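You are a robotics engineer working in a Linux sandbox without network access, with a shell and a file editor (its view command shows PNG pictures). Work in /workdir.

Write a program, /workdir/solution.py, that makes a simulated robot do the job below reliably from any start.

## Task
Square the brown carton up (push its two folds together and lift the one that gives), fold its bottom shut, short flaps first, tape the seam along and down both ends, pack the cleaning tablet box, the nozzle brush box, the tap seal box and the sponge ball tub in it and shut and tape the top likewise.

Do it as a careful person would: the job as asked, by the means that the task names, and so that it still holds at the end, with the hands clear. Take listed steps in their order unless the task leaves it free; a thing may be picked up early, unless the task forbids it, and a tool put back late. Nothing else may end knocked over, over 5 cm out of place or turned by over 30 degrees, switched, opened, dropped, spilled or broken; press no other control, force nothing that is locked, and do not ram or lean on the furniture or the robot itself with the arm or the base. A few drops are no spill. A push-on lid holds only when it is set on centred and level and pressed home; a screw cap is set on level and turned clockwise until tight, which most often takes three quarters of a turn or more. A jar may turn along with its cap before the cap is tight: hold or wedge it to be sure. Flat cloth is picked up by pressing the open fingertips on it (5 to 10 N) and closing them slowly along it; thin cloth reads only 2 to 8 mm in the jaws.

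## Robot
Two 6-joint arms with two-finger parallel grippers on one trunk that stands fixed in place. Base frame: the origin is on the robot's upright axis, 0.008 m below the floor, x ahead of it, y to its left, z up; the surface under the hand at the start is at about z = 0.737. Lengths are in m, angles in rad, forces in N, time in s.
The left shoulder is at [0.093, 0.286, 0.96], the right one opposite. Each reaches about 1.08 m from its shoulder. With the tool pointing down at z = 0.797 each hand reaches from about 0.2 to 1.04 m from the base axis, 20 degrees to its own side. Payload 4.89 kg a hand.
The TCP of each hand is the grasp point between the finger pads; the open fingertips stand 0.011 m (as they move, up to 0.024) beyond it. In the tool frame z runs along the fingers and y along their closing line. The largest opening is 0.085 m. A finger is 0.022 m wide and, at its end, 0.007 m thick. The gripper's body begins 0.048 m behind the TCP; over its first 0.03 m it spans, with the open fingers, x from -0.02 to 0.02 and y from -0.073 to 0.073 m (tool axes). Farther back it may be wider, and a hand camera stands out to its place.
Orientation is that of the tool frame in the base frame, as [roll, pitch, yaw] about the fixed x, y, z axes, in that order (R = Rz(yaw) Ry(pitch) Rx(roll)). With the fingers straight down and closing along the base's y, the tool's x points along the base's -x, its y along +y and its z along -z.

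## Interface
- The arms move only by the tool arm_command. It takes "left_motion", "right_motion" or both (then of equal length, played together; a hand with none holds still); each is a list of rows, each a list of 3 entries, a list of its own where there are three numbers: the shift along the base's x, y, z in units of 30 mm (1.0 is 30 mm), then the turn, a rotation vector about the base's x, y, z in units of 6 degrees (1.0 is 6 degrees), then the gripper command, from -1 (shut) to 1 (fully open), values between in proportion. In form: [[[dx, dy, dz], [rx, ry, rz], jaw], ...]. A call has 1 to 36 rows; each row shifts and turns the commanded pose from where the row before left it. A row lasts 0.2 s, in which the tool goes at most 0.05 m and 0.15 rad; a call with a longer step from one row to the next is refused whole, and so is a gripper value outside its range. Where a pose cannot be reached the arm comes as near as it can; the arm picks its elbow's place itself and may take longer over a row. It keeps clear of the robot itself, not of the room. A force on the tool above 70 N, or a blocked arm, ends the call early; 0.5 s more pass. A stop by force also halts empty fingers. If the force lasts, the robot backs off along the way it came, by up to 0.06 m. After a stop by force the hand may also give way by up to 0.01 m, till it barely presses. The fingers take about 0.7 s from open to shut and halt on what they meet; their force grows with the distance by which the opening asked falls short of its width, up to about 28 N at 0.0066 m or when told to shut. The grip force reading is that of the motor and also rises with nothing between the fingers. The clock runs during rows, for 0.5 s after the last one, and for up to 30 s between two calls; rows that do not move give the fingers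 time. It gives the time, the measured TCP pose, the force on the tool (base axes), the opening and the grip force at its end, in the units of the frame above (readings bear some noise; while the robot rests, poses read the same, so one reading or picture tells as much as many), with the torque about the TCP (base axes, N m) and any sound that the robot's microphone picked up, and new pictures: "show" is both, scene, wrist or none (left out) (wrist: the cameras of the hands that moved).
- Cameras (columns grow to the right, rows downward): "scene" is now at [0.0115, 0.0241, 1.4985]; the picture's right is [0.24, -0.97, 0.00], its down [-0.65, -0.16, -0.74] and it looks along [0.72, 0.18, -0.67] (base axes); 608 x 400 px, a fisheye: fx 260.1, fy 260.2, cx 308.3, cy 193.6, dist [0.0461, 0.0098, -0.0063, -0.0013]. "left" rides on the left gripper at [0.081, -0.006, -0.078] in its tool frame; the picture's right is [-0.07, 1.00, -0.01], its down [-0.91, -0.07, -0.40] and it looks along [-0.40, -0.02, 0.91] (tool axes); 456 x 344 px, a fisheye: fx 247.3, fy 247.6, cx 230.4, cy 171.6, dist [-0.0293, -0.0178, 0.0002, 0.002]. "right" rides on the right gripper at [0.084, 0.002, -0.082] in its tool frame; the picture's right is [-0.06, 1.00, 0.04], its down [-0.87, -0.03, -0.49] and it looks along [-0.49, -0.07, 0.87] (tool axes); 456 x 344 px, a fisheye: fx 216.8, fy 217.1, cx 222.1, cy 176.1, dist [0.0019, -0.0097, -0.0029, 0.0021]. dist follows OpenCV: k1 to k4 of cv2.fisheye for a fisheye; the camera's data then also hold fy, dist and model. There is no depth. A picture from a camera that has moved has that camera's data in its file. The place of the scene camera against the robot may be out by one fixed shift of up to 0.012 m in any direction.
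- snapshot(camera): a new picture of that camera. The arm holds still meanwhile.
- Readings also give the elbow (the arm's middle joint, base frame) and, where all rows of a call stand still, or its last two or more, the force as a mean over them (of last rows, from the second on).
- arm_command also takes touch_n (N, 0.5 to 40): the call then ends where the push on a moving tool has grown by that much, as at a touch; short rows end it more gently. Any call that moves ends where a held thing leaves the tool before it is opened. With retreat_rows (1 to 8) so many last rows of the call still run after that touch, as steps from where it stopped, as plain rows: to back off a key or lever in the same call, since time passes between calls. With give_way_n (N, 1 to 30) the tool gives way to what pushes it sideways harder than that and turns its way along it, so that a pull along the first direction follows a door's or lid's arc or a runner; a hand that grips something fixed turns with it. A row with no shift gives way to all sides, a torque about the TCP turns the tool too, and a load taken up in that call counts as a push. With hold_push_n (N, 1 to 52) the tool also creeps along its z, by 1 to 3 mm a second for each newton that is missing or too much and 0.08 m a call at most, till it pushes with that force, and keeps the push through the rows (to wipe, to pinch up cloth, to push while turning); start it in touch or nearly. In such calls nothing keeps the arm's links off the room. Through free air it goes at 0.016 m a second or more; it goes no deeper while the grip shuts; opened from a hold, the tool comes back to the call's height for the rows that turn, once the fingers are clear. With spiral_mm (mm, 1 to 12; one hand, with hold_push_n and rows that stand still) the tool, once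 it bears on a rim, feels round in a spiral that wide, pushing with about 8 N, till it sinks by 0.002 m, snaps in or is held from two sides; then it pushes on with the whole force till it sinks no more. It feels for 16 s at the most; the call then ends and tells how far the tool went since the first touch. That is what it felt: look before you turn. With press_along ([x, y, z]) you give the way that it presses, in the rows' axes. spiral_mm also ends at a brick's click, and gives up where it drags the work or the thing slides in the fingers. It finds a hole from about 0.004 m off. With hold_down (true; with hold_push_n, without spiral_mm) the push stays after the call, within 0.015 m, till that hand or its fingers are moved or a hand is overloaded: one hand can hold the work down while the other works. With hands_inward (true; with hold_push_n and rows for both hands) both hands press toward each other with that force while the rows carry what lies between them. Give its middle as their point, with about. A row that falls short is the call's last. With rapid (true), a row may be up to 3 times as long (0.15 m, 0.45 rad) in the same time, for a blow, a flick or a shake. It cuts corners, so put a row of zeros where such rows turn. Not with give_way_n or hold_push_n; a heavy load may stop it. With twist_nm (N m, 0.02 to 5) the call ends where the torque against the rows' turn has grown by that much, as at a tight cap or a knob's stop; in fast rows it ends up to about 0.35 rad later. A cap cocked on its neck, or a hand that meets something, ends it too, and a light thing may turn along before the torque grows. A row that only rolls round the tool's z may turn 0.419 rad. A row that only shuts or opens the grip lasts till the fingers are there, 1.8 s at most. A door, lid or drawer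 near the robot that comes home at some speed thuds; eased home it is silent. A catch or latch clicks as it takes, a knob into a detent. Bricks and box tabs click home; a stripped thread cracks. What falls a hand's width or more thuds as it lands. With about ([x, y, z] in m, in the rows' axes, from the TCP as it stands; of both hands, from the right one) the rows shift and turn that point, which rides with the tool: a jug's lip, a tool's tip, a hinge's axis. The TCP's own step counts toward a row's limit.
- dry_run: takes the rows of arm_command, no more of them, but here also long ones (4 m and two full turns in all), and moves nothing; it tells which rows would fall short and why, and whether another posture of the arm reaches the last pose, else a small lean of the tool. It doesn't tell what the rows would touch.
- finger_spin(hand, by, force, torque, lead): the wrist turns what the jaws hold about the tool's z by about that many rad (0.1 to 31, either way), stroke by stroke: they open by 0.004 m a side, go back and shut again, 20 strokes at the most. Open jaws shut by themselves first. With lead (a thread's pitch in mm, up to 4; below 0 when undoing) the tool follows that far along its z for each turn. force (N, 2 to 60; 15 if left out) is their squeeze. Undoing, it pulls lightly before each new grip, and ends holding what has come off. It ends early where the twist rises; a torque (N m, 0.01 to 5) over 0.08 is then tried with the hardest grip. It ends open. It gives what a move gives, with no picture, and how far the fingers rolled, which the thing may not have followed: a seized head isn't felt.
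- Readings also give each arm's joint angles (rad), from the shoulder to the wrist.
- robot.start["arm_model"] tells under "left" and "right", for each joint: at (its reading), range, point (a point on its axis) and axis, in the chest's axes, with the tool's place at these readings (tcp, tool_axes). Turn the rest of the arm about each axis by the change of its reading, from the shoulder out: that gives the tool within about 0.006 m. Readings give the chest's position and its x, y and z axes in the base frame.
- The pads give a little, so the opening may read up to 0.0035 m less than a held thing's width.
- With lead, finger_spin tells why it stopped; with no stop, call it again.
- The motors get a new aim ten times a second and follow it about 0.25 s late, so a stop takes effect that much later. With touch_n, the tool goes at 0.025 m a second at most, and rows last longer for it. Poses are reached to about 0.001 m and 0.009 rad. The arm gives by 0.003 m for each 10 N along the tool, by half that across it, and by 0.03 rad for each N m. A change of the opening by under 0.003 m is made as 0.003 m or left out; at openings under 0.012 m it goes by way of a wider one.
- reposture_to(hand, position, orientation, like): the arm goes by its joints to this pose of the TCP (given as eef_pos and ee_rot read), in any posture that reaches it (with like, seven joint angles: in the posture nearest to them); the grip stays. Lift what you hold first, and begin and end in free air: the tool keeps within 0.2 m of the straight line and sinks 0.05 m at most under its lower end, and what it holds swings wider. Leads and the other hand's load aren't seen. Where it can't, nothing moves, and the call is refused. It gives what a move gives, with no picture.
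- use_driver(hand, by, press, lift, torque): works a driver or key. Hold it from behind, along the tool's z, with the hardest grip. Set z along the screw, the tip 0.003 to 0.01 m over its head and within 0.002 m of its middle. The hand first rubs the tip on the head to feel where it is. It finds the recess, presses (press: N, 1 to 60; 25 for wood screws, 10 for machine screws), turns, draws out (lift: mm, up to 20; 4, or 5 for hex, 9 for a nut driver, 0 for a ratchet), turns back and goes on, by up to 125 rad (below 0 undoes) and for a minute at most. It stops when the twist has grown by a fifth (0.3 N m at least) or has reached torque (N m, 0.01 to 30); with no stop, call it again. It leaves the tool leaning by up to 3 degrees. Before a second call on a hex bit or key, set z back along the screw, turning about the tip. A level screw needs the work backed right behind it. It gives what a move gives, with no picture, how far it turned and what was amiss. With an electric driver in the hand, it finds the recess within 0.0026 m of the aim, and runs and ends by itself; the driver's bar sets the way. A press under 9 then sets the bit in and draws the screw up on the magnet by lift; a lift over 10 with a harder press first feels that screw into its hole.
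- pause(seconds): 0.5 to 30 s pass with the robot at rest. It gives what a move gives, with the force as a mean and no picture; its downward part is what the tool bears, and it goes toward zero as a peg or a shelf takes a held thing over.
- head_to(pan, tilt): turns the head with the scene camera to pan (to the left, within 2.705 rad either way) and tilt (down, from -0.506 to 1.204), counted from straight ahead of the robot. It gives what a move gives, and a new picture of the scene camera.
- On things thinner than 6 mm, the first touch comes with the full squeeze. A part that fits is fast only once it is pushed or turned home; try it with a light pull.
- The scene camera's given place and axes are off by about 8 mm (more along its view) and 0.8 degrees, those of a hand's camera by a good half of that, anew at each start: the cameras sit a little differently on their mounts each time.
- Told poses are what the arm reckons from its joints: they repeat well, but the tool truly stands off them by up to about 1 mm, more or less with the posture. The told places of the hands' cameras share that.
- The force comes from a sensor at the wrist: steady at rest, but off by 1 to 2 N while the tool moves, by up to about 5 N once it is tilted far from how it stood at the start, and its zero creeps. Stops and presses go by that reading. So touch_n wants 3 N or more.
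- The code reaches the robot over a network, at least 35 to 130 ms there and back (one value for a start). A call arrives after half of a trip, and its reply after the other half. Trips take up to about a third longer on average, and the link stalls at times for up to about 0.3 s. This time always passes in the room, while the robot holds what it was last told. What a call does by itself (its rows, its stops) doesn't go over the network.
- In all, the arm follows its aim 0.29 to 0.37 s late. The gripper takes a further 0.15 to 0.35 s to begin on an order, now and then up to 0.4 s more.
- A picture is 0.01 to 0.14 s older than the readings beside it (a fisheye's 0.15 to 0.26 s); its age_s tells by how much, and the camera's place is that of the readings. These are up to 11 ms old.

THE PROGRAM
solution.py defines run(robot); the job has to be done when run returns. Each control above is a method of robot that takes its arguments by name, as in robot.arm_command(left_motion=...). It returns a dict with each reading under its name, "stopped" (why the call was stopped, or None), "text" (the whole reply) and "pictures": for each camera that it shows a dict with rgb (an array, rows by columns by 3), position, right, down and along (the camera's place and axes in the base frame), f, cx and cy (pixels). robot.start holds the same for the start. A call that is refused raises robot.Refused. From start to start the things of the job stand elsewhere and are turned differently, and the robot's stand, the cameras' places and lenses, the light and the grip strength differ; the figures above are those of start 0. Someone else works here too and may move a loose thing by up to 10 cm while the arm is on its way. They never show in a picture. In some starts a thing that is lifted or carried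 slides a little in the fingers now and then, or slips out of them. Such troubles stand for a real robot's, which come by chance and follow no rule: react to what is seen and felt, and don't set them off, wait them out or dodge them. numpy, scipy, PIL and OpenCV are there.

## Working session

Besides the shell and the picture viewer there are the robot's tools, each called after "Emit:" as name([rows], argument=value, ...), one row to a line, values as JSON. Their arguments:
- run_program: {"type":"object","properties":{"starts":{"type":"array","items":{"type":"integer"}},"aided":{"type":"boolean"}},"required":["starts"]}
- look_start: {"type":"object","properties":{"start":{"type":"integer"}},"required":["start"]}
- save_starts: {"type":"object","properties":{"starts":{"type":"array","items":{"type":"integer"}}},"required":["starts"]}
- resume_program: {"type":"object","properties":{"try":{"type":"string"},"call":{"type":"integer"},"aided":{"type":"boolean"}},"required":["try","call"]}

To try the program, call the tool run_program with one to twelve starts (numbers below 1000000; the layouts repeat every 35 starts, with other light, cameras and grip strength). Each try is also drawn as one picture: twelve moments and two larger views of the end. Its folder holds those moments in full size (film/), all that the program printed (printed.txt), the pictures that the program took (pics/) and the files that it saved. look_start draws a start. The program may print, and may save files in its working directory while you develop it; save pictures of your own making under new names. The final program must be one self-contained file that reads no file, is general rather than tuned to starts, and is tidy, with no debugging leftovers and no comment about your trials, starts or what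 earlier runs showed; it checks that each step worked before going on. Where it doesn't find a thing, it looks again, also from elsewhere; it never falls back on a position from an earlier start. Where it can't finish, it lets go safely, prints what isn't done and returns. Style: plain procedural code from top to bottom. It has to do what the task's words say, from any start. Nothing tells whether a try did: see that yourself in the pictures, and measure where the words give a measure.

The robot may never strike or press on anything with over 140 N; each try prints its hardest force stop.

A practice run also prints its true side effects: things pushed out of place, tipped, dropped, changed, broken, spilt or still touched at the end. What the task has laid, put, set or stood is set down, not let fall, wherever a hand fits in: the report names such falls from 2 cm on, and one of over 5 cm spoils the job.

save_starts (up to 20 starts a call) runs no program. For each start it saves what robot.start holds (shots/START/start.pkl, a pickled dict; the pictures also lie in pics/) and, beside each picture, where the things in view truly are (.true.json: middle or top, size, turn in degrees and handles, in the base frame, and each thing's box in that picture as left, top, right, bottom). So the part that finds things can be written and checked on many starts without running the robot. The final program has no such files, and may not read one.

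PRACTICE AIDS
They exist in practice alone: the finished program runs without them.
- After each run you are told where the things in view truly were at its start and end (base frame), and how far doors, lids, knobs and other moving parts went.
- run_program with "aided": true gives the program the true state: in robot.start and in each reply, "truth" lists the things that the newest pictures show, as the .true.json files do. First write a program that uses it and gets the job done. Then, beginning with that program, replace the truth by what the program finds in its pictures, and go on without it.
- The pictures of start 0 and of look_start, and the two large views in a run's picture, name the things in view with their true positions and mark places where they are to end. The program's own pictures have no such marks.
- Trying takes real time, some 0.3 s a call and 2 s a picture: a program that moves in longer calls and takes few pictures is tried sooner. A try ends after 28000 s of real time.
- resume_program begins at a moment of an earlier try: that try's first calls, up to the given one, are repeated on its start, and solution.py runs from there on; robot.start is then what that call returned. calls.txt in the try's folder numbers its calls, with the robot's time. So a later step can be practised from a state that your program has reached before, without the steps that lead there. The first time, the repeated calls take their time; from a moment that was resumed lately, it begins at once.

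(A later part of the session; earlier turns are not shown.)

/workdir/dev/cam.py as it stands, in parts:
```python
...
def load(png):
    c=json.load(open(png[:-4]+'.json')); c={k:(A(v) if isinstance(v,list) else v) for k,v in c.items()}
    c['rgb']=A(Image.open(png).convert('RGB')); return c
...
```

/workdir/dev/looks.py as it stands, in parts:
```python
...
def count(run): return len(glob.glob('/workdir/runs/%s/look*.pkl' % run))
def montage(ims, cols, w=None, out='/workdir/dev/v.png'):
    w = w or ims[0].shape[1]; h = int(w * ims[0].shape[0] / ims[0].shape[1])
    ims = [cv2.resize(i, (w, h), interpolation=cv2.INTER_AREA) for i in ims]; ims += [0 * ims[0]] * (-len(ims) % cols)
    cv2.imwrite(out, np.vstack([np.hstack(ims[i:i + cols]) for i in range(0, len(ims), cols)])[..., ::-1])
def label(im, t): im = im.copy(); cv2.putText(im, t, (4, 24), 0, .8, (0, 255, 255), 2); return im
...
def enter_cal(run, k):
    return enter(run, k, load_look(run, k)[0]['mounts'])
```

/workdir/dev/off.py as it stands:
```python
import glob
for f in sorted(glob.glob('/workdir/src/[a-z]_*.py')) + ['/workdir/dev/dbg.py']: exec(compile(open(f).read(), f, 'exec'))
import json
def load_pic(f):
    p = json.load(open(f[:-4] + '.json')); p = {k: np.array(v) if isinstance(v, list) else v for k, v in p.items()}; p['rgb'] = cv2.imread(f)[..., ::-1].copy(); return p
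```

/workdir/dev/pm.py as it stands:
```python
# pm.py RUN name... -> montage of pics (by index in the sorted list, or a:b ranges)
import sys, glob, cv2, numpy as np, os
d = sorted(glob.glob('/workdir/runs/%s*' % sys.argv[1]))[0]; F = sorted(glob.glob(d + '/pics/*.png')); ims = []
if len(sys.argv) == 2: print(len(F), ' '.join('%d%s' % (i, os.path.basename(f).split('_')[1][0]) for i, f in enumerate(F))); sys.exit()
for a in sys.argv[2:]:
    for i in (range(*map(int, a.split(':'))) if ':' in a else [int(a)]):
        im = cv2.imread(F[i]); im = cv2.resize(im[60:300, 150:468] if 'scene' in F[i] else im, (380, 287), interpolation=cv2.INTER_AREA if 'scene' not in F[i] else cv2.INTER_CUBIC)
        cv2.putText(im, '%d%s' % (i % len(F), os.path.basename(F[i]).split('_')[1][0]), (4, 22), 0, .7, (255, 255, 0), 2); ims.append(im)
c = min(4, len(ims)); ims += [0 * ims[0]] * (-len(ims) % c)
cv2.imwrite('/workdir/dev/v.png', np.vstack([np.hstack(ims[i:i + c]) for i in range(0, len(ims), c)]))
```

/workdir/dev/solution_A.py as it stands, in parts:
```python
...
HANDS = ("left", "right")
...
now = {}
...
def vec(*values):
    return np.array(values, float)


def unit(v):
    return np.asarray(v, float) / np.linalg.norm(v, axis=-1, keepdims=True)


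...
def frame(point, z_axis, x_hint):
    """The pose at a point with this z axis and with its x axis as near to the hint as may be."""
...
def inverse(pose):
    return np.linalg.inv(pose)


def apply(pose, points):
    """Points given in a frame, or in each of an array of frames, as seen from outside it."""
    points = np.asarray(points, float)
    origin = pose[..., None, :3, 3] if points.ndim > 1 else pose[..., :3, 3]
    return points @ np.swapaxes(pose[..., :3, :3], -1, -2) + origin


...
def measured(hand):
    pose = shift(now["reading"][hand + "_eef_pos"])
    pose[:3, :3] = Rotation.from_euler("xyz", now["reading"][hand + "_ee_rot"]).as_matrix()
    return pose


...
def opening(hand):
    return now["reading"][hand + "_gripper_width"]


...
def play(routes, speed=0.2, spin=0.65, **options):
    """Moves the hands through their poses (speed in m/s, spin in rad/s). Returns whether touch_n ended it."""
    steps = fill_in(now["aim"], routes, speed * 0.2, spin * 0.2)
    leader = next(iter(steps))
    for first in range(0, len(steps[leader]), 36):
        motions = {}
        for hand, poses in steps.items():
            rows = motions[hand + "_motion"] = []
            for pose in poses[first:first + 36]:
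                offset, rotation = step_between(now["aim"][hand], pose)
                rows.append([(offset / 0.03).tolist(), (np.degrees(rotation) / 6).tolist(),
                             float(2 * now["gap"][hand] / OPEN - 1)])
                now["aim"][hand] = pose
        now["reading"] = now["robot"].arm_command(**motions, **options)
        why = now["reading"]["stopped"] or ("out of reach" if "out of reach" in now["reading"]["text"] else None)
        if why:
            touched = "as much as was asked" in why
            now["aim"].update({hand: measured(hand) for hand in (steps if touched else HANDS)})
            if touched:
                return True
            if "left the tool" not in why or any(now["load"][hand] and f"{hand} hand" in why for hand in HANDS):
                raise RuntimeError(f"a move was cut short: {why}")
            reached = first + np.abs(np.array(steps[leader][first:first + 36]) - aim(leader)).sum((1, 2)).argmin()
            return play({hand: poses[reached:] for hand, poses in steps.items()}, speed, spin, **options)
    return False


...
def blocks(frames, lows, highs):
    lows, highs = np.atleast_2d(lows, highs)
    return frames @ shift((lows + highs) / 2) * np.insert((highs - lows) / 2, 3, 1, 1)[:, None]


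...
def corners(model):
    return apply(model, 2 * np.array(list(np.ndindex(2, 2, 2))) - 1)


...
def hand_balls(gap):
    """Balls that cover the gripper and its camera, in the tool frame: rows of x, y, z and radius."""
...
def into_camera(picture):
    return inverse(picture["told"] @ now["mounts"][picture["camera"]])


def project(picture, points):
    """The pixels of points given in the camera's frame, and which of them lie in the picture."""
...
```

View /workdir/dev/v.png

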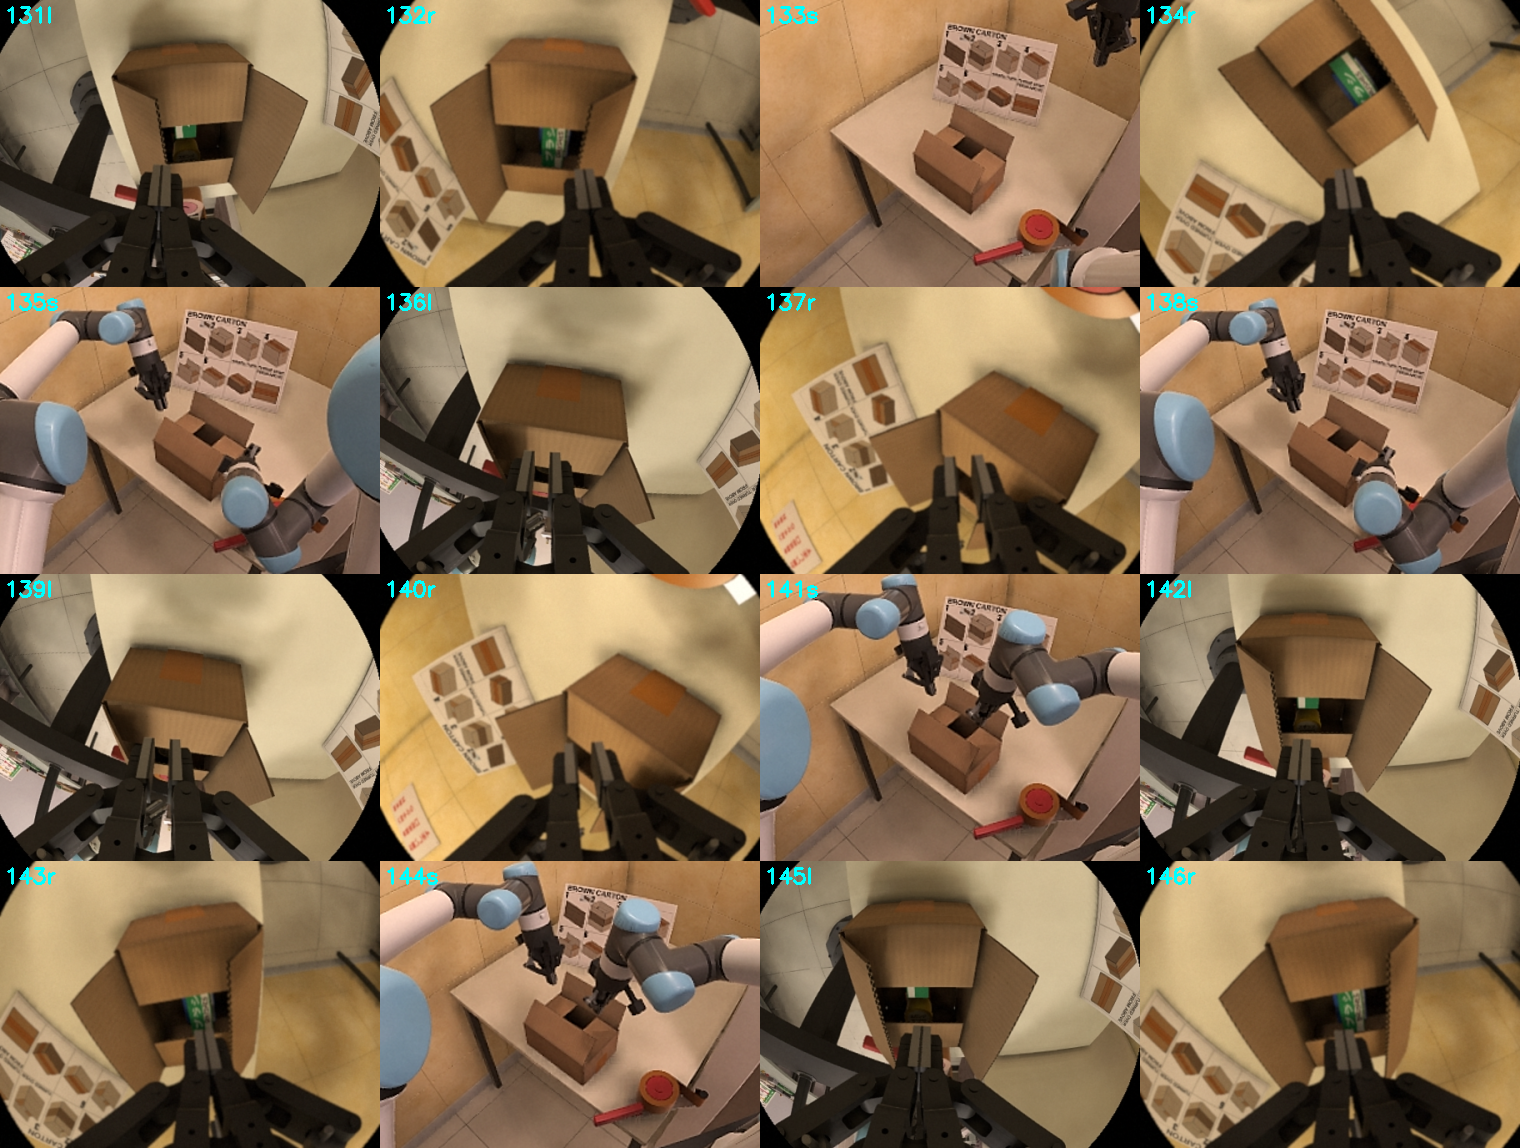

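```bash
cd /workdir && python3 dev/pm.py 101_start230 127 128 129 130 && cp dev/v.png /tmp/a.png && python3 dev/pm.py 101_start221 123 124 125 126 && cp dev/v.png /tmp/b.png && python3 dev/pm.py 101_start233 123 124 125 126 && python3 -c "
import cv2,numpy as np
cv2.imwrite('dev/v.png',np.vstack([cv2.imread(f) for f in ('/tmp/a.png','/tmp/b.png','dev/v.png')]))"; cat $(ls runs/101_start230/pics/*.json | sed -n 129p)
```

```text
{"position": [0.5035, 0.0331, 1.0185], "right": [0.8512, 0.3056, -0.4267], "down": [0.4754, -0.7936, 0.3798], "along": [-0.2226, -0.5262, -0.8208], "f": 221.9, "cx": 216.3, "cy": 175.4, "fy": 222.2, "dist": [0.0045, -0.0157, -0.002, 0.0012], "model": "fisheye", "age_s": 0.206}
```

View /workdir/dev/v.png

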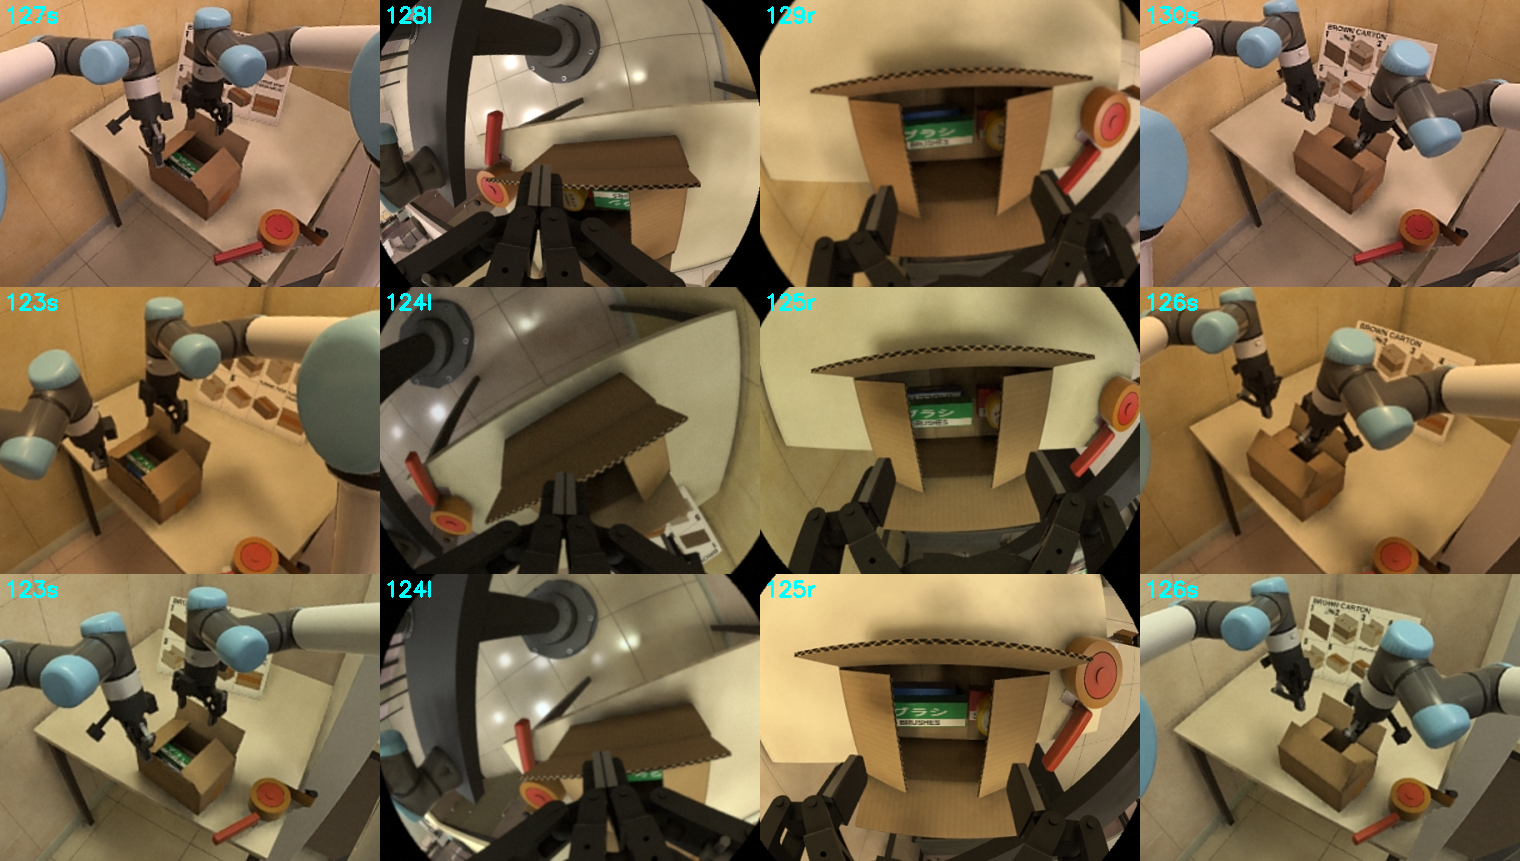

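```bash
cd /workdir && for s in "230 129" "221 125" "233 125"; do set -- $s; echo == $1; awk -v k=$2 '/snapshot/{n++} n==k-2 && c<12 {c++; printf "%s | ", $0}' runs/101_start$1/calls.txt; echo; done
```

```text
== 230
482 1227.8 s snapshot | 
== 221
461 1192.2 s snapshot | 
== 233
453 1162.4 s snapshot | 
```

```bash
cd /workdir && for s in "230 479" "221 458" "233 450"; do set -- $s; echo == $1; sed -n "$2,+18p" runs/101_start$1/calls.txt | sed 's/arm_command/A/' | tr '\n' '|'; echo; done
```

```text
== 230
479 1226.5 s A|480 1227.6 s pause|481 1227.7 s snapshot|482 1227.8 s snapshot|483 1227.8 s snapshot|484 1235.8 s A|485 1243.8 s A|486 1245.3 s A|487 1246.4 s pause|488 1246.5 s snapshot|489 1254.0 s A|490 1255.0 s pause|491 1255.1 s snapshot|492 1263.4 s A|493 1264.2 s A|494 1266.0 s A|495 1266.8 s A|496 1276.7 s A|497 1278.8 s A|
== 221
458 1190.8 s A|459 1191.9 s pause|460 1192.1 s snapshot|461 1192.2 s snapshot|462 1192.4 s snapshot|463 1198.2 s A|464 1199.6 s A|465 1214.2 s pause|466 1216.8 s A|467 1217.9 s pause|468 1218.1 s snapshot|469 1218.2 s snapshot|470 1218.3 s snapshot|471 1246.5 s A|472 1251.5 s A|473 1252.6 s pause|474 1252.8 s snapshot|475 1252.9 s snapshot|476 1253.0 s snapshot|
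== 233
450 1161.1 s A|451 1162.2 s pause|452 1162.3 s snapshot|453 1162.4 s snapshot|454 1162.5 s snapshot|455 1168.4 s A|456 1169.7 s A|457 1184.3 s pause|458 1186.8 s A|459 1187.8 s pause|460 1187.9 s snapshot|461 1188.0 s snapshot|462 1188.1 s snapshot|463 1216.3 s A|464 1222.3 s A|465 1223.4 s pause|466 1223.5 s snapshot|467 1223.6 s snapshot|468 1223.7 s snapshot|
```

```bash
cd /workdir && for s in "230 456" "221 473" "233 465"; do set -- $s; echo == $1; sed -n "$2,+22p" runs/101_start$1/calls.txt | sed 's/arm_command/A/' | tr '\n' '|'; echo; done
```

```text
== 230
456 1143.2 s snapshot|457 1143.3 s snapshot|458 1143.4 s snapshot|459 1172.9 s A|460 1179.3 s A|461 1180.3 s pause|462 1180.4 s snapshot|463 1180.5 s snapshot|464 1180.6 s snapshot|465 1187.6 s A|466 1193.7 s A|467 1195.6 s A|468 1197.6 s A|469 1199.3 s A|470 1201.0 s A|471 1202.3 s A|472 1204.8 s A|473 1209.3 s A|474 1211.0 s A|475 1211.8 s A|476 1213.5 s A|477 1214.7 s A|478 1221.4 s A|
== 221
473 1252.6 s pause|474 1252.8 s snapshot|475 1252.9 s snapshot|476 1253.0 s snapshot|477 1260.2 s A|478 1267.0 s A|479 1269.0 s A|480 1270.8 s A|481 1272.9 s A|482 1277.4 s A|483 1278.5 s pause|484 1278.6 s snapshot|485 1278.8 s snapshot|486 1278.9 s snapshot|487 1284.0 s A|488 1296.6 s pause|489 1299.2 s A|490 1300.3 s pause|491 1300.4 s snapshot|492 1300.6 s snapshot|493 1300.7 s snapshot|494 1309.9 s A|495 1315.9 s A|
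== 233
465 1223.4 s pause|466 1223.5 s snapshot|467 1223.6 s snapshot|468 1223.7 s snapshot|469 1230.7 s A|470 1237.2 s A|471 1239.1 s A|472 1241.0 s A|473 1242.9 s A|474 1246.4 s A|475 1247.5 s pause|476 1247.6 s snapshot|477 1247.7 s snapshot|478 1247.8 s snapshot|479 1252.8 s A|480 1265.3 s pause|481 1267.8 s A|482 1268.9 s pause|483 1269.0 s snapshot|484 1269.1 s snapshot|485 1269.2 s snapshot|486 1277.5 s A|487 1285.8 s A|
```

```bash
cd /workdir && cat > dev/cl.sh <<'EOF'
#!/bin/bash
# cl.sh RUN a b: compact call list (durations; P pause, s snapshot)
awk -v a=$2 -v b=$3 '{d=$2-t; t=$2} /snapshot|head_to/{n++} $1>=a && $1<=b {if($4=="snapshot") printf "s%d ", n+2; else if($4=="pause") printf "[%d]P%s ", $1, (d>2? int(d):""); else printf "%.1f ", d}' /workdir/runs/$1/calls.txt; echo
EOF
chmod +x dev/cl.sh; dev/cl.sh 101_start221 430 530;  dev/cl.sh 101_start233 425 520; dev/cl.sh 101_start230 440 587
```

```text
[430]P s117 s118 s119 6.7 2.0 [436]P14 2.6 [438]P s120 s121 s122 29.7 5.6 [444]P s123 s124 s125 7.2 6.7 2.0 1.4 2.1 1.7 1.8 1.4 1.7 8.1 5.2 [459]P s126 s127 s128 5.8 1.4 [465]P14 2.6 [467]P s129 s130 s131 28.2 5.0 [473]P s132 s133 s134 7.2 6.8 2.0 1.8 2.1 4.5 [483]P s135 s136 s137 5.1 [488]P12 2.6 [490]P s138 s139 s140 9.2 6.0 [496]P s141 s142 s143 7.2 [501]P s144 s145 s146 8.6 5.7 8.1 5.4 [509]P s147 s148 3.7 2.0 1.3 6.9 [516]P s149 10.2 1.7 [520]P s150 s151 s152 3.2 [525]P s153 s154 s155 [529]P 2.0 
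s119 6.6 1.9 [428]P14 2.5 [430]P s120 s121 s122 28.1 5.2 [436]P s123 s124 s125 7.0 6.6 1.8 1.3 2.0 2.1 1.7 1.3 1.7 7.1 5.9 [451]P s126 s127 s128 5.9 1.3 [457]P14 2.5 [459]P s129 s130 s131 28.2 6.0 [465]P s132 s133 s134 7.0 6.5 1.9 1.9 1.9 3.5 [475]P s135 s136 s137 5.0 [480]P12 2.5 [482]P s138 s139 s140 8.3 8.3 2.5 [489]P s141 s142 s143 7.2 [494]P s144 s145 s146 8.5 3.7 8.0 6.7 [502]P s147 s148 3.5 1.9 1.3 7.5 [509]P s149 10.1 1.1 [513]P s150 s151 s152 3.1 [518]P s153 s154 
1.7 1.6 2.2 [443]P s120 9.2 7.9 [447]P s121 s122 s123 6.6 1.9 [453]P14 2.5 [455]P s124 s125 s126 29.5 6.4 [461]P s127 s128 s129 7.0 6.1 1.9 2.0 1.7 1.7 1.3 2.5 4.5 1.7 0.8 1.7 1.2 6.7 5.1 [480]P s130 s131 s132 8.0 8.0 1.5 [487]P s133 7.5 [490]P s134 8.3 0.8 1.8 0.8 9.9 2.1 7.9 1.9 [500]P s135 s136 s137 7.2 [505]P s138 s139 s140 10.9 4.3 4.7 [512]P s141 s142 s143 5.7 1.3 [518]P14 2.5 [520]P s144 s145 s146 4.0 0.8 1.7 0.9 10.1 1.1 3.2 [531]P s147 s148 s149 7.2 [536]P s150 s151 s152 10.9 5.4 [542]P s153 s154 s155 5.5 1.3 [548]P14 2.5 [550]P s156 s157 s158 4.0 0.9 1.5 0.9 10.0 2.7 5.2 [561]P s159 s160 s161 7.2 [566]P s162 s163 s164 9.7 4.1 [572]P s165 s166 s167 5.7 1.3 [578]P14 2.6 [580]P s168 s169 s170 4.0 0.9 1.7 0.9 
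```

```bash
cd /workdir && export OMP_NUM_THREADS=1 OPENBLAS_NUM_THREADS=1 && cat > dev/v11.py <<'EOF'
# close views of a hand's camera with the balls drawn
exec(open('/workdir/dev/looks.py').read())
C = []
for run in sorted(os.path.basename(r) for r in glob.glob('/workdir/runs/100*'))[:8]:
    for k in range(12, count(run) + 1):
        n, x = pickle.load(open('/workdir/runs/%s/look%03d.pkl' % (run, k), 'rb')); now.clear(); now.update(n)
        for c, p in x['pictures'].items():
            p = dict(p, rgb=np.zeros((400, 608, 3) if c == 'scene' else (344, 456, 3)))
            for h in HANDS:
                if h == c: continue
                q = apply(into_camera(p) @ measured(h), vec(.086, 0, -.09)); px, ok = project(p, q)
                d = unit(apply(inverse(measured(h)), p['position']) - vec(.086, 0, -.09))
                if ok and unit(q)[2] > .65 and (c == 'scene' or px[1] < 200) and 40 < px[1] < 360: C.append((np.linalg.norm(q), run, k, c, h, d))
ims = []
for ax in (Y, -Y, X, Z, -Z, unit(X - Z)):
    for dist, run, k, c, h, d in sorted([c for c in C if c[5] @ ax > .85], key=lambda c: c[0] - .7 * c[5] @ ax)[:2]:
        x, ps, T = enter_cal(run, k); p = next(p for p in ps if p['camera'] == c); M = into_camera(p) @ measured(h)
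        ctr = apply(M, vec(.04, 0, -.08)); F = frame((0, 0, 0), ctr, M[:3, 0] if abs(d[0]) < .6 else M[:3, 1]); D = np.linalg.norm(ctr); S = 400; sc = S / .22
        g = np.stack(np.meshgrid((np.arange(S) - S / 2) / sc, (np.arange(S) - S / 2) / sc, [D]), -1)[:, :, 0]
        im = cv2.remap(p['rgb'], project(p, apply(F, g))[0], None, cv2.INTER_CUBIC); im = np.uint8(255 * (im / 255) ** .6)
        for b in hand_balls(opening(h)):
            q = apply(inverse(F) @ M, b[:3]); cv2.circle(im, tuple(np.rint(q[:2] / q[2] * D * sc + S / 2).astype(int)), int(b[3] / q[2] * D * sc), (0, 255, 0), 1, cv2.LINE_AA)
        ims.append(label(im, '%.2f %s' % (dist, d.round(1))))
montage(ims, 4)
EOF
python3 dev/v11.py
```

```text
(no output)
```

View /workdir/dev/v.png

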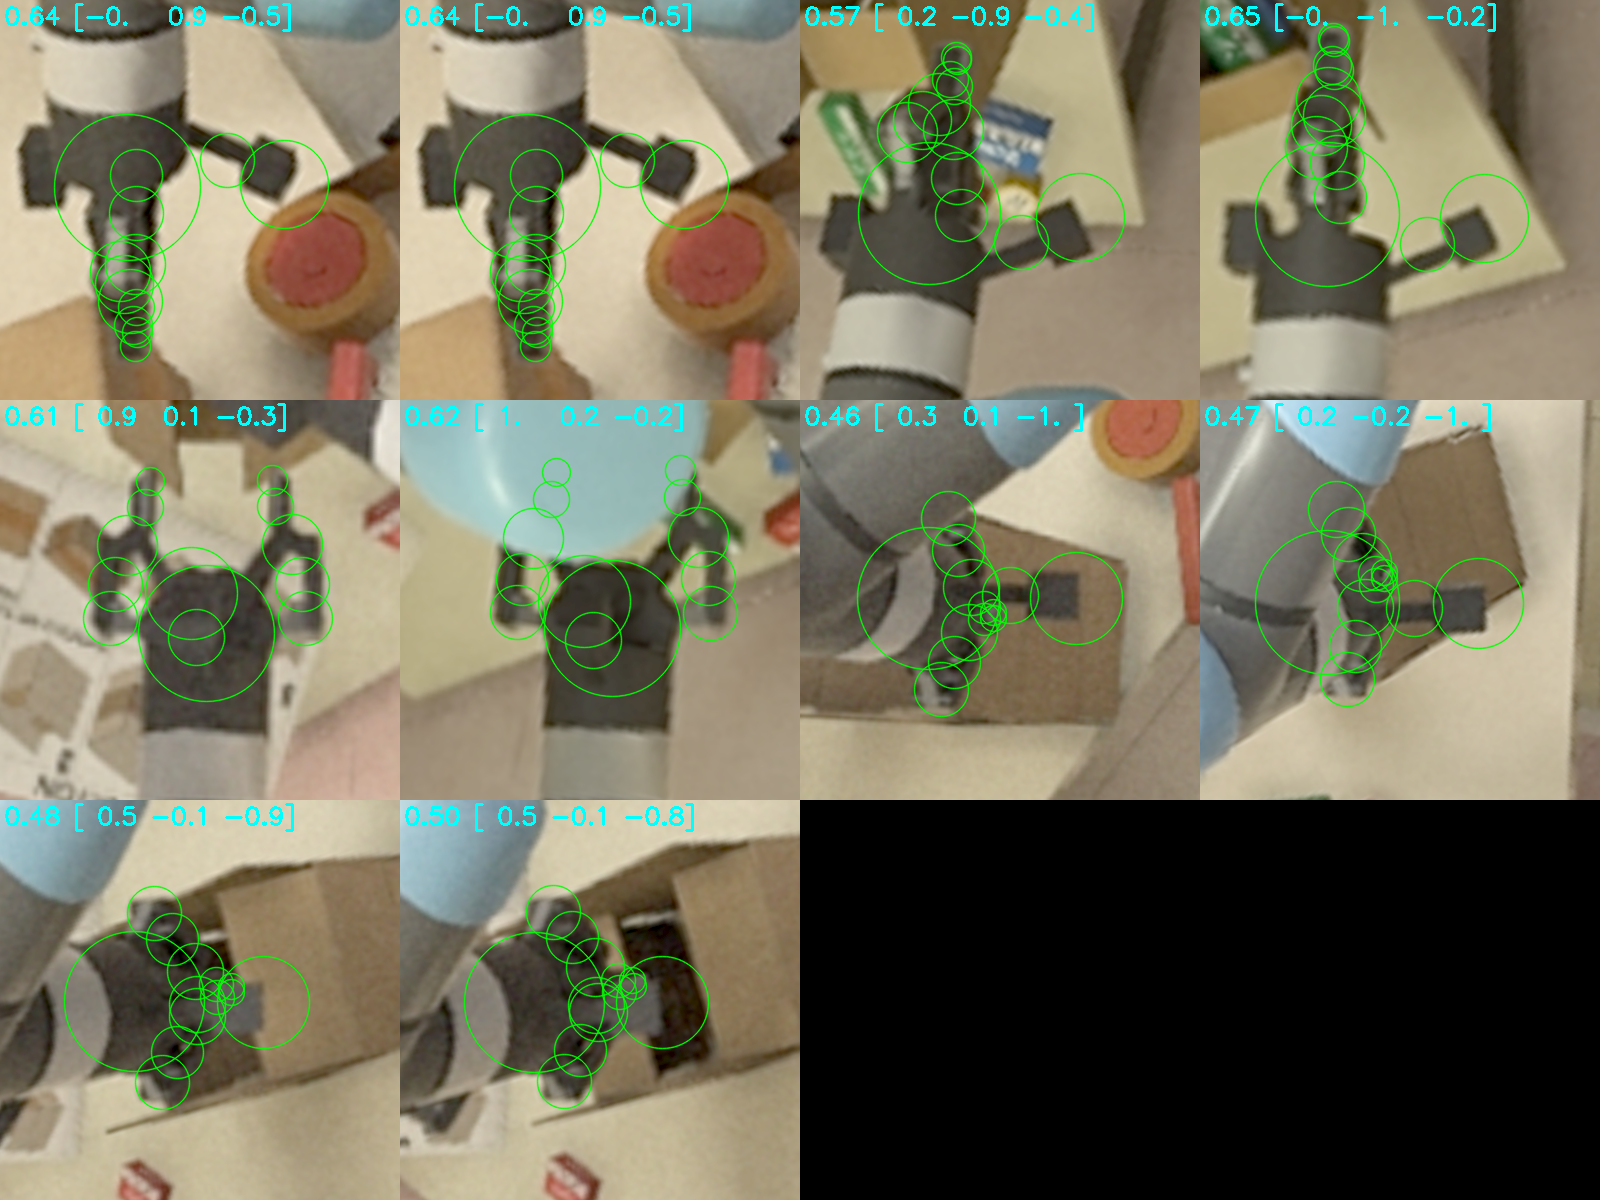

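```bash
cd /workdir && export OMP_NUM_THREADS=1 OPENBLAS_NUM_THREADS=1 && python3 - <<'EOF'
s=open('dev/v11.py').read()
s=s.replace('vec(.086, 0, -.09)','vec(-.048, 0, -.097)').replace('vec(.04, 0, -.08)','vec(-.03, 0, -.095)').replace('S / .22','S / .16')
s=s.replace('(Y, -Y, X, Z, -Z, unit(X - Z))','(Y, -Y, -X, unit(-X - 2*Z), unit(-X+Y), unit(-X-Y))')
s=s.replace("        ims.append(label(","""        K = corners(blocks(np.eye(4), vec(-.059, -.021, -.119), vec(-.036, .021, -.077)))[0]; q = apply(inverse(F) @ M, K); q = np.rint(q[:, :2] / q[:, 2:] * D * sc + S / 2).astype(int)
        for a in q: cv2.circle(im, tuple(a), 2, (255, 0, 0), -1)
        ims.append(label(""").replace("for b in hand_balls(opening(h)):","for b in hand_balls(opening(h))[10:11]:")
open('dev/v12.py','w').write(s)
EOF
python3 dev/v12.py
```

```text
(no output)
```

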